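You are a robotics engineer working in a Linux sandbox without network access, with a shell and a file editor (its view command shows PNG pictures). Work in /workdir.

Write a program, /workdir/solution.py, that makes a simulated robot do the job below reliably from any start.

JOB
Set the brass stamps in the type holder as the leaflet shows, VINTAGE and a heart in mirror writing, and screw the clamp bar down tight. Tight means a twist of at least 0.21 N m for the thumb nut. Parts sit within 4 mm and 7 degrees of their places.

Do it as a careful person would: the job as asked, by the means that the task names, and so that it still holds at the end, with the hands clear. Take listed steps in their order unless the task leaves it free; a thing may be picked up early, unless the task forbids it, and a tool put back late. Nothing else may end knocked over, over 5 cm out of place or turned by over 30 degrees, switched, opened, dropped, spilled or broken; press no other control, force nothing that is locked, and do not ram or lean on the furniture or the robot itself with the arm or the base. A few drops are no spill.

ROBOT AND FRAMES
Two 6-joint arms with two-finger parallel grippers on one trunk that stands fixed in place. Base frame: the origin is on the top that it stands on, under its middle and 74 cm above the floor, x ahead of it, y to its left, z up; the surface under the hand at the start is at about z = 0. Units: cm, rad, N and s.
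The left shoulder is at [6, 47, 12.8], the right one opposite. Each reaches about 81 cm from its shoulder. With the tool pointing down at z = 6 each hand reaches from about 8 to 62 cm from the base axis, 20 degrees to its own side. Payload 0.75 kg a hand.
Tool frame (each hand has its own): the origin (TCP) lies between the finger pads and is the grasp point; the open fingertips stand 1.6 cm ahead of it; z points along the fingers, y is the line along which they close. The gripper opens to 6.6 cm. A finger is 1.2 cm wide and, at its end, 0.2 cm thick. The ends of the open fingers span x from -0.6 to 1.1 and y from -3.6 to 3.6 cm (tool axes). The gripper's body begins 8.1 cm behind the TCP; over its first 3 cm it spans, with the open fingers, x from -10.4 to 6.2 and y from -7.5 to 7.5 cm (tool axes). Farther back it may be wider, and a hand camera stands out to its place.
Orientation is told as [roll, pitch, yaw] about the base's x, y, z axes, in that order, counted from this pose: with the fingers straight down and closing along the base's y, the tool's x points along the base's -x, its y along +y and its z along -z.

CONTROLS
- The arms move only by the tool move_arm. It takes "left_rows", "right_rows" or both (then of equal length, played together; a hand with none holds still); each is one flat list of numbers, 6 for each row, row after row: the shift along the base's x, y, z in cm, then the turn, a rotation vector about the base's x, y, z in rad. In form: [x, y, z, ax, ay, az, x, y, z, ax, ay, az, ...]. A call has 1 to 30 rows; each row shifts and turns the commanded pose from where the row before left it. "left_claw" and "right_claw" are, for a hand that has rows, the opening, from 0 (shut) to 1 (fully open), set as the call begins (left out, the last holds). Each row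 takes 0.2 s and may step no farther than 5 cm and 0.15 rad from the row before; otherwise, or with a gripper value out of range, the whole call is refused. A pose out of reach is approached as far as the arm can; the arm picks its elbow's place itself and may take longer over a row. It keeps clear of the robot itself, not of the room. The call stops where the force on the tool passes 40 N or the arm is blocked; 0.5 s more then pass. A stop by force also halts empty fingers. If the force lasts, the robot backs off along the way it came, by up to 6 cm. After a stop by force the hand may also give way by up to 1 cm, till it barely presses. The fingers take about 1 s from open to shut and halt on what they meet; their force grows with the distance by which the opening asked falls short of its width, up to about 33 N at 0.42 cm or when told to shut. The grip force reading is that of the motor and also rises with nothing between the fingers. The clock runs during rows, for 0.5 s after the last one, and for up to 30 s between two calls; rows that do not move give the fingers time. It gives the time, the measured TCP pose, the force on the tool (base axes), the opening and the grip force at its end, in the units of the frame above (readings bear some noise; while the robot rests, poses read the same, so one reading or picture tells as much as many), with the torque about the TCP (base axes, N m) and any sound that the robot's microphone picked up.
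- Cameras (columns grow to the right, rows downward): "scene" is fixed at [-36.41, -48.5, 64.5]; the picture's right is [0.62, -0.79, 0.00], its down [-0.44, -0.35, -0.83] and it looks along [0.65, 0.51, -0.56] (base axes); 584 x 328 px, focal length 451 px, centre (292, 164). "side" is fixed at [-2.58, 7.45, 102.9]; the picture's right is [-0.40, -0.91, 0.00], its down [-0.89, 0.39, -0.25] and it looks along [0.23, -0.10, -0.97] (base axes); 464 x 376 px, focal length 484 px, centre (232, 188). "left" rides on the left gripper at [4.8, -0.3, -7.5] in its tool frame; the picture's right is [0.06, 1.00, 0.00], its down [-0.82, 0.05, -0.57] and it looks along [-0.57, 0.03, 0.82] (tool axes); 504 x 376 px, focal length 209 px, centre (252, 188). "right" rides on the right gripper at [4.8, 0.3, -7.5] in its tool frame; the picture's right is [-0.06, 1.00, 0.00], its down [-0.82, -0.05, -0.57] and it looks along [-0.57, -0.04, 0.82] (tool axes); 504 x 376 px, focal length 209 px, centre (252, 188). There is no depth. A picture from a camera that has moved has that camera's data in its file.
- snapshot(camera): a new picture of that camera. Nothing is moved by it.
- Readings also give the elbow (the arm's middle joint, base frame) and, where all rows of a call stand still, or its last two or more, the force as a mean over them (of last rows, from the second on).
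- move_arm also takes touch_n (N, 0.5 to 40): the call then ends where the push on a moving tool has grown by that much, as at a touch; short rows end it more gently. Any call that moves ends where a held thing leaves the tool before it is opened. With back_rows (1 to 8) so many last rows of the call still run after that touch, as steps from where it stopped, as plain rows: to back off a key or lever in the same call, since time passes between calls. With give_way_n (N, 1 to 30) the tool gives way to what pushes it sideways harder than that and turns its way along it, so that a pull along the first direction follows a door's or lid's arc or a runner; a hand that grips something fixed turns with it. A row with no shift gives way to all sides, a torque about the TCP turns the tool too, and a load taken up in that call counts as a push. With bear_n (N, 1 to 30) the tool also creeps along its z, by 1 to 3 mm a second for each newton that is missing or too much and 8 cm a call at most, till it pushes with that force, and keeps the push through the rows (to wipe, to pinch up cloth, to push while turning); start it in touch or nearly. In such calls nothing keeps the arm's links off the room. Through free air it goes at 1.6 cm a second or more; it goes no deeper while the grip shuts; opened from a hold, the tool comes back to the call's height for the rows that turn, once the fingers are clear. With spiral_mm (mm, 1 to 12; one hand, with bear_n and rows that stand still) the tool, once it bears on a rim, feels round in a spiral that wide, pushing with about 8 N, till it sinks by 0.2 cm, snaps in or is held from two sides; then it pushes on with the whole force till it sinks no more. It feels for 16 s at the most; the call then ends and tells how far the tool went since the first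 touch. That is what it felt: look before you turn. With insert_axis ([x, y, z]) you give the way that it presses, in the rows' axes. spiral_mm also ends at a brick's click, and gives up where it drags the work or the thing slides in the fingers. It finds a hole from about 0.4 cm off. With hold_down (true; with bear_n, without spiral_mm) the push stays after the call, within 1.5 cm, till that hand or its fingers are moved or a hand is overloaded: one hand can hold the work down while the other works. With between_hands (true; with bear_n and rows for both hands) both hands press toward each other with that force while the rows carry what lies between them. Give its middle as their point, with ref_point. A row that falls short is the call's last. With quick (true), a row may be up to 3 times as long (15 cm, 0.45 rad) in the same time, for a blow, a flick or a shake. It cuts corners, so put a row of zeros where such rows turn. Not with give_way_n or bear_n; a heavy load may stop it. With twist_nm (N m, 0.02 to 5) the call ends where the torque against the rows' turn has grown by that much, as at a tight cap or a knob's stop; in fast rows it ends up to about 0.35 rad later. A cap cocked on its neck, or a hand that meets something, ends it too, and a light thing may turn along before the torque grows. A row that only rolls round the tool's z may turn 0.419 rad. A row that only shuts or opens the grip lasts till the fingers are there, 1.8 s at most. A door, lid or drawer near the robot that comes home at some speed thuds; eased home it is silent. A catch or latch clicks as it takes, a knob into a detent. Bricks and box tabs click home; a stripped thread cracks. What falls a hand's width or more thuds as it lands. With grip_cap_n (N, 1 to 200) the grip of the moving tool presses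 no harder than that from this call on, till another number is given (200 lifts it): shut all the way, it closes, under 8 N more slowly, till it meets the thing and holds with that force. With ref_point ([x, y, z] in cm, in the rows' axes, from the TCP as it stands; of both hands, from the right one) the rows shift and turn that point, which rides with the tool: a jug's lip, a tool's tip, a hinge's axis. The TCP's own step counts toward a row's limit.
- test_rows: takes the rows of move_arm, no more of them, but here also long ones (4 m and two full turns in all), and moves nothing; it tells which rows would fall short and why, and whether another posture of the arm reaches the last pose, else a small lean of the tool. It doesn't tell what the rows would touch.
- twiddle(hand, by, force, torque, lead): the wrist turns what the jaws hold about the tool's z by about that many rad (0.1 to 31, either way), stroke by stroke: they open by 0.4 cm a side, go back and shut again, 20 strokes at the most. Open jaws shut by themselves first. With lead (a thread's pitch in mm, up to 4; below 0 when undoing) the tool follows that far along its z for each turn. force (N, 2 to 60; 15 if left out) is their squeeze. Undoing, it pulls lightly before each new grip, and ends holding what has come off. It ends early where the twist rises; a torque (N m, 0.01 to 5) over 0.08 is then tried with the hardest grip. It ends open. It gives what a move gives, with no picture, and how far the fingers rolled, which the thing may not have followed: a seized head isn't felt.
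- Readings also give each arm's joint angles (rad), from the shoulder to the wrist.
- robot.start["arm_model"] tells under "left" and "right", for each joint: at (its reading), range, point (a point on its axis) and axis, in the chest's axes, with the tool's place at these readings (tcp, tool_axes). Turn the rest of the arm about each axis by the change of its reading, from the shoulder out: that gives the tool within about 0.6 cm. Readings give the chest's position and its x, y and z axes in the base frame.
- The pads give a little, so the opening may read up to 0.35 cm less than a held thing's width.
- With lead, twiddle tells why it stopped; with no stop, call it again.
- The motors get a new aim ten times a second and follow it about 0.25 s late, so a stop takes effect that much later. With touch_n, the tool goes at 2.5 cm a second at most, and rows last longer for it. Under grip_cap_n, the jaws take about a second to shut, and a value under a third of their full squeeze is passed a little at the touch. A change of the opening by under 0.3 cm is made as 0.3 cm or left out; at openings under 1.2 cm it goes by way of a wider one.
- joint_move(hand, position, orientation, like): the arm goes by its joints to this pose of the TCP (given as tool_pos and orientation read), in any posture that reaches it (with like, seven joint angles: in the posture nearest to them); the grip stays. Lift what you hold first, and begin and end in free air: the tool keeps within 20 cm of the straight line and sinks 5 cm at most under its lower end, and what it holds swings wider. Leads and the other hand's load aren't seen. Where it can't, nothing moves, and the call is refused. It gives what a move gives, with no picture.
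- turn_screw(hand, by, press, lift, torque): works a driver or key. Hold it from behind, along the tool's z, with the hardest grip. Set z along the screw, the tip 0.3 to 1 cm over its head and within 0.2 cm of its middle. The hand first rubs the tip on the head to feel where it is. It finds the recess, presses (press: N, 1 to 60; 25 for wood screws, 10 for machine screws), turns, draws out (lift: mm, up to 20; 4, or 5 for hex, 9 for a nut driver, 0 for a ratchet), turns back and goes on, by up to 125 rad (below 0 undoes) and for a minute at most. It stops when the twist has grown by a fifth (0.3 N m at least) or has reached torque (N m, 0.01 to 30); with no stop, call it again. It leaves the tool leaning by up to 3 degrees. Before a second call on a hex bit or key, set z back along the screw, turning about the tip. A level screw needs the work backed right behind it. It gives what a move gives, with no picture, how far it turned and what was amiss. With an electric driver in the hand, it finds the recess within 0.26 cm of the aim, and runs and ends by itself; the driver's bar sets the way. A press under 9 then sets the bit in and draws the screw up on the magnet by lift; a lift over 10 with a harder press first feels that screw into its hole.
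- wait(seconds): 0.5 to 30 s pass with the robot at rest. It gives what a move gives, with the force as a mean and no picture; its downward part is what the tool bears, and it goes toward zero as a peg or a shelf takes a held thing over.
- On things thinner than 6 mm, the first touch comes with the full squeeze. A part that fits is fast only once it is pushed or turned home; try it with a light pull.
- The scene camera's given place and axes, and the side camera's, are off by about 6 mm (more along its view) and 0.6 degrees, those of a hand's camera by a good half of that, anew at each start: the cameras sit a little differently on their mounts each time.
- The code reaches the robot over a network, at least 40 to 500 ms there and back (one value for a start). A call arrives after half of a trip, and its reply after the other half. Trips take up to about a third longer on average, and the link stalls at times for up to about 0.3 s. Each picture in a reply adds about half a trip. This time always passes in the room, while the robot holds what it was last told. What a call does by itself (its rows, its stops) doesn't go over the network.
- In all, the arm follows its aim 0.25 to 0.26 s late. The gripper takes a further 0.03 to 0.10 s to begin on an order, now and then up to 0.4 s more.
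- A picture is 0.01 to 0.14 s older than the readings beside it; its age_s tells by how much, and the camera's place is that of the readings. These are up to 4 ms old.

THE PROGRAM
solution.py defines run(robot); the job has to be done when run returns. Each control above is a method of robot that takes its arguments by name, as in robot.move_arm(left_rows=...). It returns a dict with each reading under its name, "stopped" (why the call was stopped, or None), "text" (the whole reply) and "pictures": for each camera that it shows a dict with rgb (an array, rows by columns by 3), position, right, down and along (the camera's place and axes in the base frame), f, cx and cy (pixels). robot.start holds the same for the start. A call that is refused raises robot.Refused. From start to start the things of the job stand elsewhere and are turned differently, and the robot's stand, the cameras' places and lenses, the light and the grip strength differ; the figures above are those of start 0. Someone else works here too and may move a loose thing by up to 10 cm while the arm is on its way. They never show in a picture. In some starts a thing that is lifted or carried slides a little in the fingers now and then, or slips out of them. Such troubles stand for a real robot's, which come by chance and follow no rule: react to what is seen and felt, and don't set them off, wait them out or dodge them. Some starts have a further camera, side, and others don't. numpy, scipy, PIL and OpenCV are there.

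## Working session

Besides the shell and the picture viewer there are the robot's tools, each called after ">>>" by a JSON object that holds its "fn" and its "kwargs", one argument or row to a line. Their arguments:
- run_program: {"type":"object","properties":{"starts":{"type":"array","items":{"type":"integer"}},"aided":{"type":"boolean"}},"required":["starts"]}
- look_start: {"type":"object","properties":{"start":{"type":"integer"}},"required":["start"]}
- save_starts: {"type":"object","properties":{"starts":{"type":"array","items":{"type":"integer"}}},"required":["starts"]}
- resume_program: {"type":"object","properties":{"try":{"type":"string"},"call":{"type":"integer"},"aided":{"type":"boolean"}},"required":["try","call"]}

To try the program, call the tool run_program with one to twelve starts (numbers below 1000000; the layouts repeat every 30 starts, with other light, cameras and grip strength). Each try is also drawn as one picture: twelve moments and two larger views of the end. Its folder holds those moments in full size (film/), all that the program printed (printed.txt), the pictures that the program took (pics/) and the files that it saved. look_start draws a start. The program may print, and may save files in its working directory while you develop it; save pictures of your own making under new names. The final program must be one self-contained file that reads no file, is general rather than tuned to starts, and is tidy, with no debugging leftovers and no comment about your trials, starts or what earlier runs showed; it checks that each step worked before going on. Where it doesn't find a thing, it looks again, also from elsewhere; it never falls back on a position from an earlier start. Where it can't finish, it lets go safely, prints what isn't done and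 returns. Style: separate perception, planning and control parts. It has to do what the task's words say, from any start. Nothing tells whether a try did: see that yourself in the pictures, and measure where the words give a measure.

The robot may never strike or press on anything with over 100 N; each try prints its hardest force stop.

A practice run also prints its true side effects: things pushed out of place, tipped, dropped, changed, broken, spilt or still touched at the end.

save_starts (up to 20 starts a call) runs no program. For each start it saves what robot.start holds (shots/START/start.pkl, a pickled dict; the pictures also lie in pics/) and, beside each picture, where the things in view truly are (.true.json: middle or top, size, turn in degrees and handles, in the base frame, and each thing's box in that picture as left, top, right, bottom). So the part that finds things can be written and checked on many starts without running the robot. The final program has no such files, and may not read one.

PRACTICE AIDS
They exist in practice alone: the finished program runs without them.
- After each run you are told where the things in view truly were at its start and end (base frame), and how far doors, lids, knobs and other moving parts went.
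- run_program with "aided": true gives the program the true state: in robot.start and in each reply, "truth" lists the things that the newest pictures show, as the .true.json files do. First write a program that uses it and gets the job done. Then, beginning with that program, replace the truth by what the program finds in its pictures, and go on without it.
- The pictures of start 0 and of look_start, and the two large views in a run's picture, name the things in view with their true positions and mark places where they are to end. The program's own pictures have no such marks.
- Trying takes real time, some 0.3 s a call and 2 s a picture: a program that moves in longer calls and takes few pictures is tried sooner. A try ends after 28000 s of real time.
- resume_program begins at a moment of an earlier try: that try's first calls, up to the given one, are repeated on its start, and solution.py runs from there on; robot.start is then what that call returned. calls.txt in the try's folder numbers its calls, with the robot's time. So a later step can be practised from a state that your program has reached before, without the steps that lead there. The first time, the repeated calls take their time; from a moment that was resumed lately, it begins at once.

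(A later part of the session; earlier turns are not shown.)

```bash
cd /workdir && sed -n 260,500p src/d_parts.py
```

```text
LEAFLET_HALF_WIDTH, LEAFLET_HEIGHT, LEAFLET_LEAN = 21.0, 29.5, 0.45
LEAFLET_EDGES = Edges([line((0, y, 1), (0, y, LEAFLET_HEIGHT), Y, 0 * X, 1, -X) for y in (-LEAFLET_HALF_WIDTH, LEAFLET_HALF_WIDTH)]
                      + [line((0, -LEAFLET_HALF_WIDTH, LEAFLET_HEIGHT), (0, LEAFLET_HALF_WIDTH, LEAFLET_HEIGHT), Z, 0 * X, 1, -X)])


def find_leaflet(board, views):
    """The leaflet stands behind the board. Returns its pose and how well the pictures bear it out."""
    ahead = [view for view in views if view.camera[0, 2] > 0.3]
    starts = [board @ flat_pose(along, BOARD_HALF[1] + back, -MAT_LEVEL, math.pi / 2) @ pose(rotation=rot(LEAFLET_LEAN * Y))
              for back in (2, 6) for along in range(-12, 13, 3)]
    return max((fit_edges(LEAFLET_EDGES, start, ahead, (2, 2, 1.5, 1, 0.5, 0.3, 0.1), (2, 2, 0.01, 0.001, 0.001, 0.05))
                for start in starts), key=lambda fit: fit[1])


def inside(frame, points, low, high):
    """Which points lie over the rectangle from low to high in the frame."""
    local = apply(inverse(frame), points)[..., :2]
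    return np.all((local > low[:2]) & (local < high[:2]), axis=-1)


class Load:
    """A part between the fingers: its pose in the tool frame, followed in the hand camera's pictures."""
    SLIDING = (0.5, 0.02, 0.5, 0.02, 0.15, 0.02)

    def __init__(self, name, frame, grasp):
        # The closing fingers centre the part and turn it square to their pads.
        turn = rot(np.cross(frame[:3, :3] @ grasp.tool[:3, 1], Y))
        self.name, self.grasp, self.frame = name, grasp, pose(frame[:3, 3] * (1, 0, 1), turn @ frame[:3, :3])
        self.first_seen, self.in_sight = None, True

    def corners(self, margin=0.0):
        return apply(self.frame, corners_of(self.name, margin))

    def follow(self, view):
        """Take over how the part has slid since the first picture. False if the picture no longer shows it."""
        lettered = self.name in STAMP_WIDTHS and unit(view.camera[:3, 3] - self.frame[:3, 3]) @ self.frame[:3, 2] > 0.5
        edges = (LETTER_RIMS if lettered else OUTLINES)[self.name]
        if self.first_seen is None:
            seen, support = fit_edges(edges, self.frame, [view], (0.3, 0.3, 0.2, 0.1, 0.1), self.SLIDING)
            self.first_seen = inverse(seen) @ self.frame, support
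            return True
        bias, usual = self.first_seen
        before = self.frame @ inverse(bias)
        seen, support = fit_edges(edges, before, [view], (0.3, 0.3, 0.2, 0.1, 0.1), self.SLIDING)
        if support < 0.85 * usual:
            starts = [twisted(before, np.array([x, 0, z, 0, pitch, 0]), FINGERTIP)
                      for x in (-0.4, 0, 0.4) for z in (0, 0.4) for pitch in (-0.25, 0, 0.25)]
            seen, support = max([(seen, support + 0.05)] + [
                fit_edges(edges, start, [view], (0.3, 0.3, 0.2, 0.1, 0.1), self.SLIDING) for start in starts], key=lambda fit: fit[1])
        slide = difference(before, seen)
        if np.linalg.norm(slide[:3]) > 0.18 or abs(slide[4]) > 0.09:
            self.frame = twisted(self.frame, slide * (1, 0, 1, 0, 1, 0), before[:3, 3])
        return support > 0.5 * usual


FLOOR = 1.38


class Scene:
    """What the pictures have shown of the work: poses in the base frame."""

    def __init__(self):
        self.registration = Registration()
        self.gains, self.parts, self.unknown, self.leaflet, self.held = {}, {}, [], None, None

    @property
    def sought(self):
        return [name for name in HALF if name not in self.parts and name != self.held]

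    @property
    def board(self):
        return self.registration.frame('board')

    @property
    def holder(self):
        return self.registration.frame('holder')

    def on_holder(self, points):
        return inside(self.holder, points, *HOLDER_BOXES[0])

    def ground(self, points):
        """Height of the table, the board or the holder's plate under the points."""
        return np.where(self.on_holder(points), MAT_LEVEL + FLOOR, MAT_LEVEL * inside(self.board, points, -BOARD_HALF, BOARD_HALF))

    def levels_near(self, point, radius=2.5):
        return np.unique(self.ground(point + np.c_[ring(radius, 8), np.zeros(8)]))

    def bears(self, name, frame):
        """Whether the ground is right under a part that is level, and nowhere higher."""
        bottom = frame[2, 3] - height_of(name, frame)
        return (np.abs(self.levels_near(frame[:3, 3], 0.3) - bottom).min() < 0.2
                and self.ground(apply(frame, corners_of(name, -0.3))).max() < bottom + 0.2)

    def carry_along(self, holder_before):
        """What lies on the holder has moved with it."""
        for name, frame in self.parts.items():
            if inside(holder_before, frame[:3, 3], *HOLDER_BOXES[0]):
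                self.parts[name] = self.holder @ inverse(holder_before) @ frame

    def register(self, views):
        """Find the board, the holder and the leaflet in pictures from all over the table."""
        registration, before = self.registration, self.holder
        for view in views:
            registration.place(view)
        places, colours = top_view(views, MAT_LEVEL + 0.5)
        registration.restart('board', find_board(places, colours))
        if not self.gains:
            mat = places[inside(self.board, places, 2 - MAT_HALF, MAT_HALF - 2)][None]
            for hand in SIDE:
                own = [view for view in views if view.hand == hand]
                self.gains[hand] = (70 / np.nanmedian(blend(own, mat)[0], axis=0)).astype(np.float32)
                for view in own:
                    view.rgb *= self.gains[hand]
        registration.restart('holder', find_holder(*top_view(views, MAT_LEVEL + PLATE_TOP)))
        registration.absorb(views, (24, 24, 16, 16, 10, 10, 6, 6, 4, 3, 2, 2))
        self.carry_along(before)
        self.leaflet, support = find_leaflet(self.board, views)
        return min(support, *[support_of(name, views) for name in ('board', 'holder')]) > 0.35

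    def masked(self, view, level):
        """A copy of the view in which the known parts with their middles above a level are masked."""
        view = copy.copy(view)
        view.free = view.free.copy()
        for name, frame in self.parts.items():
            if frame[2, 3] > level:
                view.blank(view.free, apply(frame, corners_of(name)), 1)
        return view

    def track(self, view):
        """Refine the poses of the arm and the holder with one picture. False if the holder is not in its place."""
        registration, before, bare = self.registration, self.holder, self.masked(view, 0.0)
        saved = registration.x.copy(), registration.covariance.copy()
        registration.loosen(view.hand, 0.08)
        registration.absorb([bare], (8, 5, 3, 2, 2))
        view.support = bare.support
        if bare.support['holder'][1] > 25 and support_of('holder', [bare]) < 0.35:
            registration.x, registration.covariance = saved
            return False
        view.tool, view.camera = bare.tool, bare.camera
        self.carry_along(before)
        return True

    def confirm(self, name, views, strict=False):
        """Check that a part is about where it was, and refine its pose.

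        Unless strict, a part in the hand's shadow passes with a poorer match if it has not moved.
        """
        before = self.parts[name]
        views = views_of(views, before[:3, 3])
        if name in STAMP_WIDTHS and is_upright(before):
            frame, score = fit_letter(name, before, views)
            good, poor = 0.84, 0.6
        else:
            views = [self.masked(view, before[2, 3] + 0.3) for view in views]
            frame, score = fit_edges(OUTLINES[name], before, views, (0.6, 0.4, 0.3, 0.2, 0.1, 0.1), ON_FLAT)
            good, poor = 0.4, 0.2
        found = score > (good if strict or np.linalg.norm((frame - before)[:3, 3]) > 0.3 else poor)
        if found:
            self.parts[name] = frame
        return found

    def blobs(self, views, near=None):
        """Patches in the colours of the parts that no known part accounts for: a list of (blue, places)."""
        places = grid_of(np.arange(6, 56, 0.25), np.arange(-50, 50, 0.25), 0.0)
        places[..., 2] = self.ground(places) + 0.7
        free = ~inside(self.holder, places, (-17.5, -1.9), (PLATE_ENDS[0] - 1, 1.9))
        free &= ~inside(self.leaflet, places, (-1, -LEAFLET_HALF_WIDTH), (99, LEAFLET_HALF_WIDTH))
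        if near is not None:
            free &= np.linalg.norm(places - near, axis=2) < 7
        votes, found = np.nan_to_num(blend((tinted(view, self.parts) for view in views), places, 2)), []
        for blue in (0, 1):
            mask = cv2.morphologyEx(np.uint8((votes[..., blue] > 0.52) & free), cv2.MORPH_OPEN, np.ones((4, 4)))
            count, labels = cv2.connectedComponents(mask)
            found += [(blue, places[labels == k]) for k in range(1, count) if np.sum(labels == k) > 20]
        return found

    def find_letters(self, places, views, least):
        """Take in the upright stamps in a patch whose letters match at least so well."""
        centre, candidates = places.mean(0), []
        radius = np.linalg.norm(places - centre, axis=1).max() + 1.2
        for level in self.levels_near(centre):
            spotted = sorted(spot_letters(views_of(views, centre), centre, radius, level), key=lambda entry: -entry[0])
            candidates += [(name, *fit_letter(name, frame, views_of(views, frame[:3, 3])))
                           for score, name, frame in spotted[:4] if score > 0.65 and name != self.held]
        taken = False
        for name, frame, score in sorted(candidates, key=lambda entry: -entry[2]):
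            nearest = min([np.linalg.norm((frame - other)[:2, 3]) - HALF[known].min() for known, other in self.parts.items()] + [9])
            if score > (0.95 if name in self.parts else least) and self.bears(name, frame) and nearest > 0.7 * HALF[name].min():
                self.parts[name], taken = frame, True
        return taken

    def fit_patch(self, name, places, views):
        """The pose of a part that fits a patch best, and a score for it."""
        centre = places.mean(0)
        views, levels = views_of(views, centre, 8), self.levels_near(centre)
        if not views:
            return None, 0.0
        if name == 'bar':
            along = np.linalg.svd(places[:, :2] - centre[:2], full_matrices=False)[2][0]
            turns = [rot(math.atan2(along[1], along[0]) * Z) @ rot(roll * X) for roll in (0, -0.5, 0.5, math.pi / 2)]
        elif name == 'nut':
            turns = [np.eye(3)] + [rot(yaw * Z) @ rot(tilt * X) for tilt in (0.5, 1.5) for yaw in np.arange(6) * math.pi / 3]
        else:
            turns = [rot(yaw * Z) @ rot(axis * math.pi / 2) for axis in (0 * X, X, Y) for yaw in np.arange(6) * math.pi / 6]
        starts = [touching(name, pose(centre, turn), level) for turn in turns for level in levels]
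        if name == 'bar':
            starts = [start @ pose(shift * X) for start in starts for shift in (-1, 0, 1)]
        frame, score = fit_outline(name, starts, views, levels)
        if name == 'bar':
            return turn_to_hole(frame, views), score
        if name == 'nut':
            return frame if frame[2, 2] > 0 else frame @ pose(rotation=rot(math.pi * X)), score
        frame, evidence = turn_to_letter(name, frame, views)
        return frame, score + 0.3 * (evidence - 0.7)

    def identify(self, views, near=None, close=False):
        """Find the parts that are not yet known. From afar, only what is beyond doubt is taken in.

        What is left over is kept in `unknown`, to be looked at more closely or kept clear of.
        """
        while any([self.find_letters(places, views, 0.86 if close else 0.94)
                   for blue, places in self.blobs(views, near) if not blue]):
            pass
        fits = [(name, *self.fit_patch(name, places, views)) for blue, places in self.blobs(views, near)
                for name in self.sought if (name == 'bar') == blue and (close or name == 'nut')]
        for name, frame, score in sorted(fits, key=lambda entry: -entry[2]):
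            clear = score > 0.45 if close else score > 0.7 and tilt_of(frame) < 0.02
            if clear and name not in self.parts and all(
                    np.linalg.norm((frame - other)[:3, 3]) > 1.0 for other in self.parts.values()):
                self.parts[name] = frame
        kept = [spot for spot in self.unknown if near is not None and np.linalg.norm(spot - near) > 7]
        patches = sorted((places for _, places in self.blobs(views, near)), key=len, reverse=True)
        self.unknown = kept + [places.mean(0) for places in patches] if self.sought else []

    def recheck(self, views, near=None):
        """Forget the parts, of all or of those near a point, that the pictures no longer show in their places."""
        for name, frame in list(self.parts.items()):
            if (near is None or np.linalg.norm(frame[:3, 3] - near) < 4) and not self.confirm(name, views, strict=True):
                del self.parts[name]
```

```bash
cd /workdir && cat src/e_plan.py src/f_hand.py
```

```text
# ----------------------------------------------------------------------------------------------
# Planning: reach, clearance and paths
# ----------------------------------------------------------------------------------------------

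JOINT_LOW = np.array([-2.9, -1.7, 0.56, -2.9, 0.25, -2.85])
JOINT_HIGH = np.array([2.9, 1.15, 2.95, 2.9, 2.08, 2.85])
TRAVEL_HEIGHT = 9.5


def box_surface(low, high, spacing):
    steps = [np.linspace(a, b, math.ceil((b - a) / spacing) + 1) for a, b in zip(low, high)]
    points = np.array(list(itertools.product(*steps)))
    return points[np.any((points == low) | (points == high), axis=1)]


def finger_points():
    depths = (0, 0.4, 0.8, 1.2, 1.7, 2.3, 3.0, 3.8, 4.6, 5.6, 6.6)
    return np.array([(x, y, 1.55 - depth) for depth in depths for y in (0.08 * depth, min(0.22 + 0.43 * depth, 2.6))
                     for x in np.linspace(-0.27 - 0.37 * depth, 0.83 + 0.21 * depth, 4)])


FINGER_POINTS = finger_points()
# Spheres (x, y, z, radius) that cover the gripper's body, its camera and the wrist.
HAND_SPHERES = np.vstack([np.c_[points, np.full(len(points), 0.6)] for points in (
    box_surface((-10.0, -2.6, -13.5), (5.8, 2.6, -8.5), 1.8), box_surface((-3.1, -7.1, -11.5), (3.1, 7.1, -6.6), 1.8))]
    + [(4.8, 0, -8.3, 1.3), (0, 0, -16, 4.5), (0, 0, -20, 4.5)])


def box_distances(points, boxes):
    """Signed distance of each point to the nearest of the boxes (pose, half sizes)."""
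    frames, halves = np.array([box[0] for box in boxes]), np.array([box[1] for box in boxes])

    def distances(places):
        local = frames[:, :3, :3].transpose(0, 2, 1) @ (places.T - frames[:, :3, 3:])
        beyond = np.abs(local) - halves[..., None]
        return np.sqrt((np.maximum(beyond, 0) ** 2).sum(1)) + np.minimum(beyond.max(1), 0)

    middle = points.mean(0, keepdims=True)
    rough = distances(middle)[:, 0]
    near = rough <= rough.min() + 2 * np.linalg.norm(points - middle, axis=1).max()
    frames, halves = frames[near], halves[near]
    return distances(points).min(0)


def clearance(tool, opening, boxes, load=None):
    """Least distance from the hand, and the points it carries, to the boxes."""
    fingers = np.vstack(both_fingers(FINGER_POINTS, opening) + ([] if load is None else [load]))
    body = box_distances(apply(tool, HAND_SPHERES[:, :3]), boxes) - HAND_SPHERES[:, 3]
    return min(box_distances(apply(tool, fingers), boxes).min(), body.min() - 0.4)


def reachable(hand, tool):
    q = joint_angles(hand, tool)
    return bool(np.all((q > JOINT_LOW) & (q < JOINT_HIGH)))


def backed_off(tool, distance):
    return shifted(tool, -distance * tool[:3, 2])


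def hovering(tool):
    """The pose above a grasp from which the hand looks at it and travels."""
    hover = backed_off(tool, 4.0)
    return shifted(hover, max(1.0, TRAVEL_HEIGHT - hover[2, 3]) * Z)


def route(hand, start, goal, opening, boxes, load=None):
    """A path of joint angles between two raised poses, by way of the room near the robot if need be."""
    def drawn_back(q):
        tool = forward(hand, q)
        return joint_angles(hand, tool_pose((min(tool[0, 3], 26), tool[1, 3], max(tool[2, 3], 13)),
                                            yaw=yaw_of(tool @ np.diag([-1, 1, -1, 1]))))

    best = (-np.inf, None)
    for stops in ([], [drawn_back(start)], [drawn_back(goal)], [drawn_back(start), drawn_back(goal)]):
        corners = [start] + stops + [goal]
        path = [q for a, b in zip(corners, corners[1:]) for q in joint_path(hand, a, b)]
        room = [clearance(forward(hand, q), opening, boxes, load) for q in [start] + path]
        if min(room) > min(0.8, room[0] - 0.1, room[-1] - 0.1):
            return path
        best = max(best, (min(room), path), key=lambda entry: entry[0])
    return best[1]


def obstacles(scene, without=None):
    """Boxes (pose, half sizes) round all that the hand must keep clear of."""
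    def box(frame, low, high):
        return frame @ pose(np.add(low, high) / 2), np.subtract(high, low) / 2

    boxes = [box(np.eye(4), (-50, -99, -9), (99, 99, 0)), box(scene.board, (*-BOARD_HALF, -9), (*BOARD_HALF, 0)),
             box(scene.holder, (STUD - 0.4, -0.4, 0), (STUD + 0.4, 0.4, STUD_TOP)),
             box(scene.leaflet, (-0.9, -LEAFLET_HALF_WIDTH - 0.6, -9), (14, LEAFLET_HALF_WIDTH + 0.6, LEAFLET_HEIGHT + 1))]
    boxes += [box(scene.holder, *corners) for corners in HOLDER_BOXES]
    for yaw in np.arange(4) * math.pi / 4:
        boxes += [box(flat_pose(0, 0, 0, yaw), (-5.2, -2.2, 0), (5.2, 2.2, 16))]
        boxes += [box(flat_pose(*shoulder(hand)[:2], 0, yaw), (-10, -4, 0), (10, 4, 18)) for hand in SIDE]
    return (boxes + [(frame, HALF[name]) for name, frame in scene.parts.items() if name != without]
            + [(pose(spot), np.array([1.3, 1.3, 1.6])) for spot in scene.unknown])


def strain(hand, tool):
    """Grows where the arm is stretched or the hand leans."""
    return 4 * max(0.0, 1.05 - joint_angles(hand, tool)[2]) + 2 * (1 + tool[2, 2])


def look_poses(point, boxes, count, hand):
    """A hand, if it can be the given one, and poses from which it sees a point closely from different sides."""
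    options = []
    for side in SIDE:
        poses = []
        for yaw, pitch in itertools.product(np.arange(-3, 5) * math.pi / 4, (0, -0.3, 0.25, -0.55)):
            turn = tool_pose((0, 0, 0), 0, pitch, yaw)[:3, :3]
            tool = pose(point - turn @ (-3.6, 0, 5.6), turn)
            tool[2, 3] = max(tool[2, 3], 7.0)
            if reachable(side, tool) and reachable(side, hovering(tool)) and clearance(tool, FULL_OPENING, boxes) > 0.8:
                poses += [] if poses and poses[-1][0] == yaw else [(yaw, tool)]
        chosen = [poses[int(k * len(poses) / min(count, len(poses)))][1] for k in range(min(count, len(poses)))]
        options.append((len(poses) + 0.5 * (side == hand), side, sorted(chosen, key=lambda tool: joint_angles(side, tool)[5])))
    return max(options, key=lambda option: option[0])[1:]


# ----------------------------------------------------------------------------------------------
# Planning: grasps, and the way of each part to its seat
# ----------------------------------------------------------------------------------------------

LINE = ('V', 'I', 'N', 'T', 'A', 'G', 'E', 'heart')
ORDER = LINE + ('bar', 'nut')
STUD, STUD_TOP, THREAD_PITCH = -5.5, 2.98, 0.125
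SEATS = {name: pose((STOP_FACE - sum(STAMP_WIDTHS[other] for other in LINE[:k]) - HALF[name][0], 0, FLOOR + 1.15))
         for k, name in enumerate(LINE)}
SEATS.update(bar=pose((STUD - BAR_HOLE, 0, FLOOR + 0.5)), nut=pose((STUD, 0, FLOOR + 1.6)))

# A grasp is the tool's pose in the part's frame, and the width that it spans.
Grasp = collections.namedtuple('Grasp', 'tool width')
# The hand takes the part at `frame`, to its seat or, if there is a target, to that pose on the table.
Move = collections.namedtuple('Move', 'cost hand frame grasp opening target')


def grasp_of(name, tip, closing, approach):
    """The grasp with the middle of the fingertips at tip."""
    turn = np.array([np.cross(closing, approach), closing, approach]).T
    width = 3.0 if name == 'nut' and abs(closing[2]) < 0.5 else 2 * np.abs(closing) @ HALF[name]
    return Grasp(pose(tip - turn @ FINGERTIP, turn), width)


def twins(name, frame):
    """The poses of a part that look just like this one."""
    count = {'nut': 24, 'I': 2, 'N': 2}.get(name, 1)
    return [frame @ flat_pose(0, 0, 0, 2 * math.pi * k / count) for k in range(count)]


def setting_grasps(name):
    """Grasps with which a part goes into the holder: above the rails, and clear of the stamp before."""
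    if name == 'nut':
        return [grasp_of(name, (-FINGERTIP[0], 0, z), Y, -Z) for z in (-0.33, -0.2)]
    tips = [(x, 0, z) for x in (-0.5, -2.0, 0.6) for z in (-0.28, -0.1)] if name == 'bar' else [(min(0, HALF[name][0] - 0.95), 0, 0.1)]
    return [grasp_of(name, tip, closing, -Z) for tip in tips for closing in (Y, -Y)]


def carrying_grasps(name, frame):
    """Grasps across a part as it lies, with the hand leaning more or less."""
    closings = [rot(yaw * Z) @ Y for yaw in np.arange(12) * math.pi / 6] if name == 'nut' else [Y, -Y]
    closings += [X, -X] if name in STAMP_WIDTHS else [Z, -Z]
    grasps = []
    for closing in closings:
        if abs(frame[2, :3] @ closing) < 0.7:
            down = unit(closing * (frame[2, :3] @ closing) - frame[2, :3])
            approaches = [rot(closing * lean) @ down for lean in np.radians(np.arange(-50, 51, 10))]
            grasps += [grasp_of(name, depth * approach, closing, approach) for approach in approaches for depth in (0.3, -0.1)]
    return grasps


def is_seated(scene, name):
    """Whether a part is known to be in its place in the holder; the nut may be at any height on the stud."""
    if name not in scene.parts:
        return False
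    misses = [difference(SEATS[name], inverse(scene.holder) @ twin) for twin in twins(name, scene.parts[name])]
    limits = (0.35, 0.35, 0.9, 0.15, 0.15, 0.15) if name == 'nut' else (0.35, 0.3, 0.3, 0.1, 0.1, 0.11)
    return any(np.all(np.abs(miss) < limits) for miss in misses)


def next_part(scene):
    """The part to be moved next, and whether only to get it out of the way. None once all are seated."""
    open_parts = list(itertools.dropwhile(lambda name: is_seated(scene, name), ORDER))
    if not open_parts:
        return None, False
    in_the_way = [name for name, frame in scene.parts.items() if (name in open_parts[1:] or name not in ORDER)
                  and inside(scene.holder, frame[:3, 3], (STUD - 3, -3), (STOP_FACE + 1, 3))]
    if in_the_way:
        return max(in_the_way, key=lambda name: scene.parts[name][2, 3]), True
    return open_parts[0], False


def nut_tool(hand, holder, grasp_tool, height, roll):
    """The tool pose that holds the nut on the stud's axis at a height, with the wrist at this roll."""
    def turned(angle):
        return holder @ flat_pose(STUD, 0, height, angle) @ grasp_tool
    return turned(joint_angles(hand, turned(0))[5] - roll)


def screwing_range(hand, tool, boxes):
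    """The longest stretch of the wrist's roll over which the hand is free, with the tool in this place."""
    q, stretches = joint_angles(hand, tool), []
    for free, rolls in itertools.groupby(np.linspace(-2.75, 2.75, 23), lambda roll: reachable(hand, forward(hand, [*q[:5], roll]))
                                         and clearance(backed_off(forward(hand, [*q[:5], roll]), 0.6), 4.0, boxes) > 0.3):
        stretches += [list(rolls)] if free else []
    return max(((rolls[0], rolls[-1]) for rolls in stretches), key=np.ptp, default=(0, 0))


class Planner:
    """Finds the next move of one part: to its seat, or else to a place from where it takes the fewest moves."""

    def __init__(self, scene, name, least_room=0.1):
        self.scene, self.name, self.least_room = scene, name, least_room
        self.boxes = obstacles(scene, name)
        self.spots, self.ways = self.free_spots(), {}
        self.seat_costs = [{hand: self.seat_cost(hand, grasp) for hand in SIDE} for grasp in setting_grasps(name)]

    def free_spots(self):
        """Roomy places on the mat or the table, with a cost for each; some that both hands reach are among them."""
        places = grid_of(np.arange(13, 42, 1.0), np.arange(-40, 41, 1.0), 0.0).reshape(-1, 3)
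        places[:, 2] = self.scene.ground(places)
        to_edge = np.abs((np.abs(apply(inverse(self.scene.board), places)[:, :2]) - BOARD_HALF).max(1))
        room = np.minimum(box_distances(places + 1.1 * Z, self.boxes[2:]), to_edge + 1.5) - HALF[self.name].max()
        costs = np.where(room > 1.5, 0.5 * np.maximum(5 - room, 0) + 0.3 * (places[:, 2] == 0) + 0.02 * np.abs(places[:, 0] - 25), np.inf)
        spots = []
        for limit in (7, 7, 7, 7, 14, 14, 40, 40, 40, 40):
            near = np.where(np.abs(places[:, 1]) <= limit, costs + 0.02 * np.abs(places[:, 1]), np.inf)
            if near.min() < np.inf:
                spots.append((near.min(), places[near.argmin()]))
                costs[np.linalg.norm(places - spots[-1][1], axis=1) < (4 if limit < 40 else 12)] = np.inf
        return spots

    def access(self, hand, tool, width):
        """Cost and finger opening for taking or leaving a part at this tool pose; the cost is inf where it can't be."""
        if tool[2, 2] < -0.55 and reachable(hand, tool) and reachable(hand, hovering(tool)):
            best = (np.inf, None)
            for gap, cost in ((0.9, 0.0), (0.45, 0.3)):
                room = np.inf
                for at, opening in ((tool, gap), (tool, 0), (backed_off(tool, 1.3), gap), (backed_off(tool, 3), gap), (hovering(tool), gap)):
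                    if room > self.least_room:
                        room = min(room, clearance(at, width + 2 * opening, self.boxes))
                if room > self.least_room:
                    best = min(best, (cost + 3 * max(0.0, 0.4 - room) + strain(hand, tool), width + 2 * gap))
            return best
        return np.inf, None

    def seat_cost(self, hand, grasp):
        tool = self.scene.holder @ SEATS[self.name] @ grasp.tool
        if self.name == 'nut':
            stroke = np.ptp(screwing_range(hand, tool, self.boxes))
            return 0.3 * (5.5 - stroke) + 2 * strain(hand, tool) if stroke > 1.5 else np.inf
        free = reachable(hand, tool) and reachable(hand, hovering(tool)) and clearance(backed_off(tool, 1.2), 3.4, self.boxes) > 0.2
        return 2 * strain(hand, tool) if free else np.inf

    def direct(self, frame, enough=-1.0):
        """The best move from this pose straight to the seat, or the first that is good enough."""
        best = Move(np.inf, None, None, None, None, None)
        for rank, (grasp, seat_costs) in enumerate(zip(setting_grasps(self.name), self.seat_costs)):
            for twin, hand in itertools.product(twins(self.name, frame), SIDE):
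                if seat_costs[hand] < best.cost and best.cost > enough:
                    cost, opening = self.access(hand, twin @ grasp.tool, grasp.width)
                    cost += seat_costs[hand] + 0.04 * rank + 0.03 * abs(joint_angles(hand, twin @ grasp.tool)[5])
                    best = min(best, Move(cost, hand, twin, grasp, opening, None), key=lambda move: move.cost)
        return best if best.hand else None

    def targets(self, frame, stood_up):
        """Poses in which to leave the part: (cost, pose at release, pose once it has settled, key)."""
        upper = upper_axis(frame)
        uppers = [Z] if stood_up else [X, -X, Y, -Y] if upper[2] < 0 else [upper]
        for upper, (number, (cost, spot)), step in itertools.product(uppers, enumerate(self.spots), range(12)):
            turn, yaw = righting(frame[:3, :3] @ upper), rot(step * math.pi / 6 * Z)
            settled = touching(self.name, pose(spot, yaw @ rot(turn) @ frame[:3, :3]), spot[2])
            # A part that is let go a little short of level falls into place by itself.
            for short in (0, 0.2) if self.name in STAMP_WIDTHS else (0, 0.25, 0.95):
                if short == 0 or short < np.linalg.norm(turn) - 0.1:
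                    released = pose(spot, yaw @ rot(turn - short * unit(turn)) @ frame[:3, :3])
                    yield cost + 2 * short, touching(self.name, released, spot[2]), settled

    def way(self, frame, moves):
        """The first of at most so many moves from a pose to the seat."""
        key = (moves, *frame.round(1).ravel())
        if key not in self.ways:
            self.ways[key] = self.direct(frame, 1.5) if moves == 1 else self.relay(frame, self.picks(frame), moves)
        return self.ways[key]

    def picks(self, frame):
        found = [(*self.access(hand, frame @ grasp.tool, grasp.width), hand, grasp, depth)
                 for hand in SIDE for depth, grasp in zip(itertools.cycle((0, 0.3)), carrying_grasps(self.name, frame))]
        return [Move(cost + shallow, hand, frame, grasp, opening, None) for cost, opening, hand, grasp, shallow in found if cost < np.inf]

    def relay(self, frame, picks, moves):
        """The best of the picks with a target from which one move fewer leads to the seat (none needs to, if moves is 1)."""
        targets = [target for stood_up in ((True,) if moves == 2 else (True, False)) for target in self.targets(frame, stood_up)]
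        options = [(pick.cost + cost + 2 * (1 + released[2, :3] @ pick.grasp.tool[:3, 2]), pick, released, settled)
                   for pick in picks for cost, released, settled in targets if released[2, :3] @ pick.grasp.tool[:3, 2] < -0.55]
        best, left = Move(np.inf, None, None, None, None, None), 12
        for least, pick, released, settled in sorted(options, key=lambda option: option[0]):
            if least > best.cost or not left:
                break
            tool = released @ pick.grasp.tool
            cost = self.access(pick.hand, tool, pick.grasp.width)[0]
            onward = cost < np.inf and (pick if moves == 1 else self.way(settled, moves - 1))
            if onward:
                turning = abs(joint_angles(pick.hand, tool)[5] - joint_angles(pick.hand, frame @ pick.grasp.tool)[5])
                cost += least - 2 * (1 + tool[2, 2]) + 0.05 * turning + 0.5 * onward.cost
                best, left = min(best, pick._replace(cost=cost, target=released), key=lambda move: move.cost), left - 1
        return best if best.hand else None

    def next_move(self, aside=False):
        frame = self.scene.parts[self.name]
        if aside:
            return self.relay(frame, self.picks(frame), 1)
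        move, picks = self.direct(frame), None
        for moves in (2, 3, 4):
            if move is None or move.cost > 3.5 and moves == 2:
                picks = self.picks(frame) if picks is None else picks
                other = self.relay(frame, picks, moves)
                move = other if move is None or other and other.cost + 1.5 < move.cost else move
        return move


# ----------------------------------------------------------------------------------------------
# Control: an arm guided by its camera
# ----------------------------------------------------------------------------------------------

class Hand:
    """An arm with its camera and its load, moved to true poses in the scene."""

    def __init__(self, robot, side, scene):
        self.robot, self.side, self.scene = robot, side, scene
        self.arm, self.load, self.shut = Arm(robot, side), None, False
        self.home = tool_pose((26, 46 * SIDE[side], 20))

    @property
    def offsets(self):
        return self.scene.registration.offsets(self.side)

    @property
    def q(self):
        return self.arm.q + self.offsets

    @property
    def tool(self):
        return forward(self.side, self.q)

    def follow(self, path, **options):
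        stopped = self.arm.follow([q - self.offsets for q in path], **options)
        if stopped:
            raise Trouble(f'the {self.side} arm was stopped: {stopped}')

    def move(self, tool, **options):
        """Go straight to a pose."""
        self.follow(joint_path(self.side, self.q, joint_angles(self.side, tool)), **options)

    def travel(self, tool, opening=None):
        """Go to a raised pose, round whatever is in the way."""
        if self.scene.leaflet is None:
            return self.move(tool, opening=opening)
        self.follow(route(self.side, self.q, joint_angles(self.side, tool), max(opening or 0, self.arm.width),
                          obstacles(self.scene), self.load and self.load.corners()), opening=opening)

    def settle(self, tool, tolerance):
        """Go to a pose nearby, and correct until the tool is there; the height may be less exact."""
        for _ in range(6):
            miss = difference(self.tool, tool)
            if np.linalg.norm(miss[:3] * (1, 1, 0.5)) < tolerance and np.linalg.norm(miss[3:]) < 0.02:
                break
            self.move(tool)

    def grip(self, opening):
        self.arm.grip(opening)
        self.shut = opening == 0

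    def take_up(self, load):
        self.load, self.scene.held = load, load and load.name

    def release(self, gap):
        """Open the fingers by this much and back off."""
        self.grip(self.arm.width + gap)
        self.take_up(None)
        tool = self.tool
        self.follow([joint_angles(self.side, backed_off(tool, 2.5))]
                    + joint_path(self.side, joint_angles(self.side, backed_off(tool, 2.5)), joint_angles(self.side, hovering(tool))))

    def lift(self):
        """Go straight up to the height for travel."""
        self.move(shifted(self.tool, max(1.0, TRAVEL_HEIGHT - self.tool[2, 3]) * Z), free=False)

    def withdraw(self):
        """Get clear of the work after a setback, keeping only a load that is still held."""
        if self.load:
            self.grip(0)
            if abs(self.arm.width - self.load.grasp.width) > 0.6:
                self.take_up(None)
        if self.tool[2, 3] < TRAVEL_HEIGHT - 1:
            self.lift() if self.load else self.release(1.2 if self.shut else 0.0)

    def picture(self):
        return View(self.robot.snapshot(camera=self.side)['pictures'][self.side], self.side, self.arm.q, self.arm.width)

    def look(self):
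        """A picture of the room, placed by the arm's readings. It also tells how the load sits."""
        view, registration = self.picture(), self.scene.registration
        view.mask_fingers(registration.mounts[self.side])
        view.rgb *= self.scene.gains.get(self.side, 1)
        if self.load:
            self.load.in_sight = self.load.follow(view)
            view.blank(view.free, self.load.corners(0.15), 2)
        registration.place(view)
        return view
```

```bash
cd /workdir && cat src/g_job.py src/z_dev.py devtrace.py build.sh
```

```text
# ----------------------------------------------------------------------------------------------
# The job
# ----------------------------------------------------------------------------------------------

# Tool poses (x, y toward the hand's own side, z, pitch, yaw) from which a hand sees its half of the table.
SURVEY = [(16, 32, 18, 0, 0), (26, 34, 18, 0, 0), (28, 32, 18, -0.35, 0), (30, 32, 18, -0.65, 0),
          (30, 10, 18, -0.65, 0), (28, 12, 18, -0.35, 0), (25, 8, 18, 0, 0), (16, 11, 18, 0, 0),
          (24, 6, 15, 0, -1.5), (26, 20, 15, -0.3, -1.5), (24, 24, 15, 0, 1.5), (26, 8, 15, -0.2, 1.5)]
SURVEY_SHIFTS = [(0, 0, 0), (-1, 4, -2), (0, -4, -1)]
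MOST_SETBACKS, MOST_MOVES = 14, 70
TIGHT, TWIST_AIM, TWIST_NOISE = 0.21, 0.30, 0.03


class Job:
    def __init__(self, robot):
        self.scene = Scene()
        self.hands = {side: Hand(robot, side, self.scene) for side in SIDE}
        self.hand, self.surveys, self.moves = None, 0, 0
        self.spot = None
        self.turned, self.tight = 0.0, False

    # Looking

    def use(self, side):
        """One hand works at a time, and the other waits at its side of the table."""
        if self.hand not in (None, self.hands[side]):
            self.hand.travel(self.hand.home)
        self.hand = self.hands[side]
        return self.hand

    def calibrate(self):
        for hand in self.hands.values():
            hand.move(hand.home)
        for side, hand in self.hands.items():
            hand.move(tool_pose((32, 46 * SIDE[side], 10), 0, 0.35))
            views = []
            for opening in (FULL_OPENING, 3.6, 1.5):
                hand.grip(opening)
                views.append(hand.picture())
            self.scene.registration.mounts[side] = find_mount(side, views)
            hand.move(hand.home, opening=FULL_OPENING)

    def survey(self):
        """Look over the whole table, each time from somewhat other poses."""
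        shift, views = SURVEY_SHIFTS[self.surveys % len(SURVEY_SHIFTS)], []
        self.surveys += 1
        for side in SIDE:
            hand = self.use(side)
            for x, y, z, pitch, yaw in SURVEY:
                tool = tool_pose(np.add((x, y, z), shift) * (1, SIDE[side], 1), 0, pitch, yaw * SIDE[side])
                hand.travel(tool, None if hand.load else FULL_OPENING)
                views.append(hand.look())
        if not self.scene.register(views):
            raise Trouble('the board, the holder or the leaflet was not found')
        self.scene.recheck(views)
        self.scene.identify(views)

    def close_views(self, point, count):
        side, poses = look_poses(point, obstacles(self.scene), count, self.hand.side)
        hand, views = self.use(side), []
        for tool in poses:
            hand.travel(tool, FULL_OPENING)
            views.append(hand.look())
            self.scene.track(views[-1])
        if views:
            hand.lift()
        return views

    def inspect(self, point):
        """Look at a place from several sides, and find out what lies there."""
        views = self.close_views(point, 4)
        if views:
            self.scene.recheck(views, point)
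            self.scene.identify(views, point, close=True)

    def missing(self):
        return [name for name in ORDER if name not in self.scene.parts]

    def take_stock(self):
        """Find all the parts: first where the work was last, then all over the table."""
        spot, self.spot = self.spot, None
        if spot is not None and not self.scene.held:
            self.inspect(spot)
            if not self.missing():
                return
        holding = self.hand if self.scene.held else None
        self.survey()
        if holding:
            self.put_aside(self.use(holding.side))
        for spot in list(self.scene.unknown):
            if any(np.linalg.norm(spot - other) < 1.5 for other in self.scene.unknown):
                self.inspect(spot)
        if self.missing():
            raise Trouble('not found: ' + ', '.join(self.missing()))

    def look_in_hand(self, hand):
        """Take a picture with a load. Returns whether it shows the holder in its place."""
        in_place = self.scene.track(hand.look())
        if not hand.load.in_sight or abs(hand.arm.width - hand.load.grasp.width) > 0.6:
            raise Trouble(f'{hand.load.name} has slipped in the fingers')
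        return in_place

    def check(self, hand, name, frame, strict=False):
        """See that a part just let go has come to rest at this pose; if not, find out where it is."""
        self.scene.parts[name] = frame
        view = hand.look()
        self.scene.track(view)
        if not (is_upright(frame) and self.scene.confirm(name, [view], strict)):
            del self.scene.parts[name]
            self.inspect(frame[:3, 3])
        if name not in self.scene.parts:
            self.spot = None
            raise Trouble(f'{name} is not where it was put')

    # Moving parts

    def pick(self, hand, name, move):
        scene = self.scene
        scene.parts[name], self.spot = move.frame, move.frame[:3, 3]
        hand.travel(hovering(move.frame @ move.grasp.tool), move.opening)
        for tolerance in (0.3, 0.12):
            view = hand.look()
            scene.track(view)
            if not scene.confirm(name, [view]):
                del scene.parts[name]
                raise Trouble(f'{name} is not where it was')
            tool = scene.parts[name] @ move.grasp.tool
            hand.settle(backed_off(tool, 2.6), tolerance)
        frame = scene.parts.pop(name)
        hand.move(tool, pace=1.5, free=False)
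        if np.linalg.norm(difference(hand.tool, tool)[:3]) > 0.45:
            raise Trouble(f'the fingers met something on the way to {name}')
        hand.settle(tool, 0.1)
        hand.grip(0)
        if abs(hand.arm.width - move.grasp.width + 0.1) > 0.25:
            raise Trouble(f'{name} was not gripped as planned')
        hand.take_up(Load(name, inverse(hand.tool) @ frame, move.grasp))
        hand.look()
        hand.lift()

    def put_down(self, hand, target):
        name, level = hand.load.name, target[2, 3] - height_of(hand.load.name, target)

        def tool(height):
            return shifted(target, height * Z) @ inverse(hand.load.frame)

        hand.travel(hovering(tool(0)))
        self.spot = target[:3, 3]
        self.look_in_hand(hand)
        hand.move(tool(1.2))
        self.look_in_hand(hand)
        hand.move(tool(0), free=False)
        if (hand.tool - tool(0))[2, 3] > 0.45:
            raise Trouble(f'something lies where {name} was to be put down')
        hand.release(1.2)
        self.check(hand, name, resting(name, target, level), strict=True)

    def put_aside(self, hand):
        load = hand.load
        frame = hand.tool @ load.frame
        held = Move(0.0, hand.side, frame, Grasp(inverse(load.frame), load.grasp.width), None, None)
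        move = Planner(self.scene, load.name).relay(frame, [held], 1)
        if move is None:
            raise Trouble(f'there is no room to put {load.name} down')
        load.first_seen = None
        self.put_down(hand, move.target)

    def seat_tool(self, hand, seat, offset):
        """The tool pose that holds the load at an offset from a seat in the holder."""
        return self.scene.holder @ shifted(seat, offset) @ inverse(hand.load.frame)

    def offset_from(self, hand, seat):
        return (inverse(self.scene.holder) @ hand.tool @ hand.load.frame - seat)[:3, 3]

    def look_at_holder(self, hand):
        if not self.look_in_hand(hand):
            raise Trouble('the holder is not where it was')

    def come_over(self, hand, seat):
        hand.travel(hovering(self.seat_tool(hand, seat, 0 * Z)))
        self.spot = (self.scene.holder @ seat)[:3, 3]
        self.look_at_holder(hand)

    def line_up(self, hand, seat, offset):
        """Hold the load exactly at an offset from its seat, by a close look."""
        hand.settle(self.seat_tool(hand, seat, offset), 0.2)
        self.look_at_holder(hand)
        hand.settle(self.seat_tool(hand, seat, offset), 0.06)

    def lower(self, hand, seat, offset):
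        """Lower the load to an offset from its seat. False if it comes to stand on something higher."""
        hand.move(self.seat_tool(hand, seat, offset), free=False)
        return self.offset_from(hand, seat)[2] < offset[2] + 0.4

    def set_stamp(self, hand):
        """Lower a stamp between the rails a little behind its seat, and slide it up to the stamp before."""
        name, behind = hand.load.name, -0.45
        seat = SEATS[name]
        self.come_over(hand, seat)
        hand.move(self.seat_tool(hand, seat, (behind, 0, 2.8)))
        for across in (0, 0, 0.14, -0.14):
            self.line_up(hand, seat, (behind, across, 1.3))
            if self.lower(hand, seat, (behind, across, 0.05)):
                break
        else:
            raise Trouble(f'{name} does not go down between the rails')
        for push in (0.22, 0.4):
            hand.move(self.seat_tool(hand, seat, (push, across, 0.05)), free=False)
            if self.offset_from(hand, seat)[0] < push - 0.12:
                break
        hand.release(1.3)
        self.check(hand, name, self.scene.holder @ seat)

    def set_bar(self, hand):
        """Bring the bar's nose up to the heart just above the stud, then lower its hole over the stud."""
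        seat = SEATS['bar']
        self.come_over(hand, seat)
        above = STUD_TOP - FLOOR + 0.22
        hand.move(self.seat_tool(hand, seat, (-0.35, 0, 3.0)))
        hand.settle(self.seat_tool(hand, seat, (-0.35, 0, above)), 0.15)
        for along, across in ((0, 0), (0, 0), (-0.13, 0), (0.13, 0), (0, 0.13), (0, -0.13)):
            self.line_up(hand, seat, (along, across, above))
            if all(self.lower(hand, seat, (along, across, height)) for height in (1.0, 0.0)):
                break
        else:
            raise Trouble('the bar does not go down over the stud')
        hand.release(1.3)
        self.check(hand, 'bar', self.scene.holder @ seat)

    # The nut

    def nut_height(self):
        """Height of the nut's middle in the holder, as far as it has been turned."""
        return max(STUD_TOP + 0.6 - self.turned * THREAD_PITCH / (2 * math.pi), SEATS['nut'][2, 3])

    def stroke(self, hand, grasp_tool, roll, screwing=True):
        """Roll the wrist about the stud; when screwing, follow the nut down with a light push."""
        start, path = hand.q[5], []
        rolls = np.linspace(start, roll, 2 + int(abs(roll - start) / 0.13))
        for before, after in zip(rolls, rolls[1:]):
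            self.turned += (after - before) * screwing
            height = self.nut_height() - 0.06 * screwing
            path.append(joint_angles(hand.side, nut_tool(hand.side, self.scene.holder, grasp_tool, height, after)))
        hand.follow(path, free=False)

    def set_nut(self, hand):
        """Set the nut level on the stud and give it its first turn."""
        scene, self.turned = self.scene, 0.0
        low, high = screwing_range(hand.side, self.seat_tool(hand, SEATS['nut'], 0 * Z), obstacles(scene))
        tool = nut_tool(hand.side, scene.holder, inverse(hand.load.frame), self.nut_height(), low)
        seat = inverse(scene.holder) @ tool @ hand.load.frame
        self.come_over(hand, seat)
        hand.move(self.seat_tool(hand, seat, 1.4 * Z))
        self.line_up(hand, seat, 0.4 * Z)
        hand.move(self.seat_tool(hand, seat, -0.2 * Z), free=False)
        self.stroke(hand, inverse(hand.load.frame), high - 0.1)
        hand.release(1.1)
        self.check(hand, 'nut', scene.holder @ pose((STUD, 0, self.nut_height())))

    def screw_gently(self, hand, high, idle):
        """Turn the nut in small steps till it is tight or the stroke ends. idle collects torques read while it ran free."""
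        start, twist, stalled = hand.q[5], 0.0, 0
        while hand.q[5] < high and twist < TWIST_AIM and stalled < 4:
            torque = hand.arm.roll(0.035 if twist > 0.1 or stalled else 0.12)
            twist = torque - np.median(idle)
            stalled += twist > TIGHT + TWIST_NOISE
            if twist < 0.1:
                idle.append(torque)
        self.turned += hand.q[5] - start
        return twist >= TWIST_AIM or stalled >= 4

    def tighten(self):
        """Screw the nut down stroke by stroke, feeling for the twist as it nears the bar."""
        scene, grasp = self.scene, setting_grasps('nut')[0]
        seated, boxes = scene.holder @ SEATS['nut'] @ grasp.tool, obstacles(scene, 'nut')
        ranges = {side: screwing_range(side, seated, boxes) for side in SIDE}
        hand = self.use(max(SIDE, key=lambda side: np.ptp(ranges[side]) + 0.5 * (side == self.hand.side)))
        (low, high), idle, self.spot = ranges[hand.side], [], seated[:3, 3]
        hand.travel(hovering(nut_tool(hand.side, scene.holder, grasp.tool, self.nut_height(), low)), 4.0)
        if not scene.track(hand.look()):
            self.spot = None
            raise Trouble('the holder is not where it was')
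        tool = nut_tool(hand.side, scene.holder, grasp.tool, self.nut_height(), low)
        hand.settle(backed_off(tool, 1.6), 0.1)
        hand.settle(tool, 0.07)
        idle += [hand.arm.roll(0.05) for _ in range(3)]
        limit = self.turned + 45
        while not self.tight:
            hand.grip(0)
            if abs(hand.arm.width - 2.85) > 0.3 or self.turned > limit:
                raise Trouble('the nut does not screw down')
            if self.turned < 23:
                self.stroke(hand, grasp.tool, min(high - 0.1, hand.q[5] + 24 - self.turned))
            if self.turned >= 23:
                self.tight = self.screw_gently(hand, high - 0.15, idle)
            if not self.tight:
                hand.grip(4.0)
                self.stroke(hand, grasp.tool, low, screwing=False)
                hand.settle(nut_tool(hand.side, scene.holder, grasp.tool, self.nut_height(), low), 0.07)
        hand.release(1.1)
        scene.parts['nut'] = scene.holder @ SEATS['nut']

    # The whole

    def review(self, names):
        """Look along the holder and make sure that these parts are seated."""
        views = [view for x in (11, 4, -4) for view in self.close_views(apply(self.scene.holder, (x, 0, 3)), 2)]
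        self.spot = None
        for name in names:
            if not self.scene.confirm(name, views, strict=True):
                del self.scene.parts[name]
        if not all(is_seated(self.scene, name) for name in names):
            raise Trouble('not seated: ' + ', '.join(name for name in names if not is_seated(self.scene, name)))

    def move_part(self, name, aside):
        move = Planner(self.scene, name).next_move(aside) or Planner(self.scene, name, least_room=-0.2).next_move(aside)
        if move is None:
            self.spot = self.scene.parts.pop(name)[:3, 3]
            raise Trouble(f'no way was found to grip {name}')
        if name == 'nut':
            self.tight = False
        hand = self.use(move.hand)
        self.pick(hand, name, move)
        if move.target is not None:
            self.put_down(hand, move.target)
        else:
            {'bar': self.set_bar, 'nut': self.set_nut}.get(name, self.set_stamp)(hand)

    def assemble(self):
        while self.moves < MOST_MOVES:
            if self.missing():
                raise Trouble('not found: ' + ', '.join(self.missing()))
            name, aside = next_part(self.scene)
            if name is None:
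                if not self.tight:
                    self.tighten()
                return self.review(ORDER)
            if name == 'bar' and not aside:
                self.review(LINE)
            self.moves += 1
            self.move_part(name, aside)

    def work(self):
        self.calibrate()
        for _ in range(MOST_SETBACKS):
            try:
                if self.hand:
                    self.hand.withdraw()
                self.take_stock()
                return self.assemble()
            except Trouble as trouble:
                print('Setback:', trouble)

    def finish(self):
        """Put down what is held, take the hands away and tell how things stand."""
        for hand in self.hands.values():
            for step in (hand.withdraw, lambda: hand.load and self.put_aside(self.use(hand.side)), lambda: hand.travel(hand.home)):
                try:
                    step()
                except Trouble as trouble:
                    print('Setback:', trouble)
        undone = [name + ' is not in its place' for name in ORDER if not is_seated(self.scene, name)]
        undone += [] if self.tight else ['the nut is not tight']
        print('Not done: ' + '; '.join(undone) if undone else 'Done: the line is set and the clamp is tight.')


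def run(robot):
    job = Job(robot)
    try:
        job.work()
    finally:
        job.finish()


_run = run
def run(robot):
    import sys, traceback; sys.path.insert(0, '/workdir')
    from devlog import Logged
    robot = Logged(robot)
    out = open('trace.txt', 'w')
    try:
        import devtrace
        devtrace.install(globals(), robot, out)
        _run(robot)
    except Exception:
        print(traceback.format_exc()[-900:])
    finally:
        robot.dump(); out.close()
"""dev only: tracing by monkeypatching"""
import numpy as np, time
np.set_printoptions(precision=2, suppress=True, linewidth=200)
TN={**{k:f'letter {k.lower()} stamp' for k in 'VINTAGELH'},'heart':'heart stamp','bar':'blue clamp bar','nut':'thumb nut'}
def install(G, robot, out):
    Job, Hand, Load, Scene, Arm = (G[k] for k in 'Job Hand Load Scene Arm'.split())
    inverse, difference, flat_pose, yaw_of = (G[k] for k in 'inverse difference flat_pose yaw_of'.split())
    count=lambda: robot.i if 'i' in robot.__dict__ else len(robot.log)
    def say(*a): print('%4d'%count(), *a, file=out, flush=True)
    G['print']=lambda *a:(say('!!!!',*a),print('[%d]'%count(),*a))
    def truth():
        T={}
        for e in [robot.start]+[l[2] for l in robot.log[:count()]]:
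            for t in e.get('truth') or []: T[t['name']]=t
        return T
    tp=lambda t:flat_pose(*t['centre'],np.radians(t['yaw']))
    P=lambda F:'%s yaw %.0f tilt %.0f'%(F[:3,3],np.degrees(yaw_of(F)),np.degrees(G['tilt_of'](F)))
    def rel(sc,n):
        s=n+' '+(P(inverse(sc.holder)@sc.parts[n]) if n in sc.parts else 'unknown'); T=truth()
        if TN[n] in T: R=inverse(tp(T['type holder']))@tp(T[TN[n]]); s+=' | true %s z %.2f yaw %.0f tilt %s'%(R[:2,3],T[TN[n]]['centre'][2]-1.12,np.degrees(yaw_of(R)),T[TN[n]]['tilt'])
        return s
    def wrap(cls,name,before=None,after=None):
        f=getattr(cls,name,None)
        if f is None: return
        def g(s,*a,**k):
            if before: before(s,*a,**k)
            r=f(s,*a,**k)
            if after: after(s,r,*a,**k)
            return r
        setattr(cls,name,g)
    stock=lambda sc:'sought %s unknown %s'%(sc.sought,[u[:2].round(0).tolist() for u in sc.unknown])
    def surveyed(s,r): say('survey done: holder',P(s.scene.holder),stock(s.scene))
    wrap(Job,'survey',lambda s:say('survey'),surveyed)
    def inspected(s,r,p):
        say('inspected',p,stock(s.scene))
        for n,F in s.scene.parts.items():
            if np.linalg.norm(F[:3,3]-p)<4: say('     ',P(F),'|',rel(s.scene,n))
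    wrap(Job,'inspect',None,inspected)
    lean=lambda T:round(np.degrees(np.arccos(min(1,-T[2,2]))))
    wrap(Job,'pick',lambda s,h,n,m:say('PICK',n,h.side,P(m.frame),'lean',lean(m.frame@m.grasp.tool),'open %.1f cost %.1f'%(m.opening,m.cost),'->',P(m.target) if m.target is not None else 'seat'),
         lambda s,r,h,n,m:say('   held',h.load.frame[:3,3],'want',inverse(m.grasp.tool)[:3,3],'w',h.arm.width,'f',h.arm.reply[h.side+'_grasp_force']))
    wrap(Job,'check',None,lambda s,r,h,n,F,**k:say('   check',rel(s.scene,n)))
    wrap(Job,'lower',None,lambda s,r,h,seat,o:say('   lower',o,'at',s.offset_from(h,seat),r,'F',h.arm.reply[h.side+'_wrist_force']))
    wrap(Job,'line_up',None,lambda s,r,h,seat,o:say('   lined',s.offset_from(h,seat)-o))
    def releasing(h,gap):
        if h.load: say('   release',P(inverse(h.scene.holder)@h.tool@h.load.frame),'F',h.arm.reply[h.side+'_wrist_force'])
    wrap(Hand,'release',releasing)
    def reviewed(s,r,names):
        for n in names: say('   review',rel(s.scene,n))
    wrap(Job,'review',None,reviewed)
    wrap(Job,'stroke',None,lambda s,r,h,g,roll,screwing=True:screwing and say('   stroke %.1f Tz'%s.turned,h.arm.reply[h.side+'_torque'][2],'w',h.arm.width,(inverse(s.scene.holder)@h.tool)[:3,3],'F',h.arm.reply[h.side+'_wrist_force']))
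    T=[]
    wrap(Arm,'roll',None,lambda s,r,a:T.append(r))
    def gently(s,r,h,high,idle): say('   gently %.1f'%s.turned,r,'idle %.2f'%np.median(idle),np.array(T),(inverse(s.scene.holder)@h.tool)[:3,3]); T.clear()
    wrap(Job,'screw_gently',None,gently)
    fit=G['fit_edges']; last=[]
    def fe(*a):
        r=fit(*a); last.append(r); del last[:-20]; return r
    G['fit_edges']=fe
    old=[]
    def following(s,v): last.clear(); old[:]=[s.frame.copy()]
    wrap(Load,'follow',following,lambda s,r,v:say('      in hand',r,'fit %s sup %.2f'%((difference(old[0],last[0][0])*[1,1,1,57,57,57])[[0,2,4]],last[0][1]),'' if np.allclose(old[0],s.frame) else 'SLID %s'%(difference(old[0],s.frame)*[1,1,1,57,57,57])[[0,2,4]],'wide %.2f'%max(l[1] for l in last) if len(last)>1 else ''))
    H=[]
    def tracking(s,v): H[:]=[s.holder]
    def tracked(s,r,v):
        d=difference(H[0],s.holder)
        if not r or np.abs(d[:2]).max()>.12: say('      track',r,v.support,d[[0,1,5]])
    wrap(Scene,'track',tracking,tracked)
    C={}
    def confirming(s,n,vs,*a,**k): C[n]=s.parts[n]
    def confirmed(s,r,n,vs,*a,**k):
        d=difference(C[n],s.parts[n])
        if not r or np.abs(d[:2]).max()>.25 or n in('bar','nut'): say('      confirm',n,r,d[[0,1,5]],'%.2f'%last[-1][1] if last else '')
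    wrap(Scene,'confirm',confirming,confirmed)
cat src/a_base.py src/b_control.py src/c_vision.py src/d_parts.py src/e_plan.py src/f_hand.py src/g_job.py > core.py
[ "$1" = dev ] && cat core.py src/z_dev.py > solution.py
[ "$1" = final ] && cp core.py solution.py
true
```

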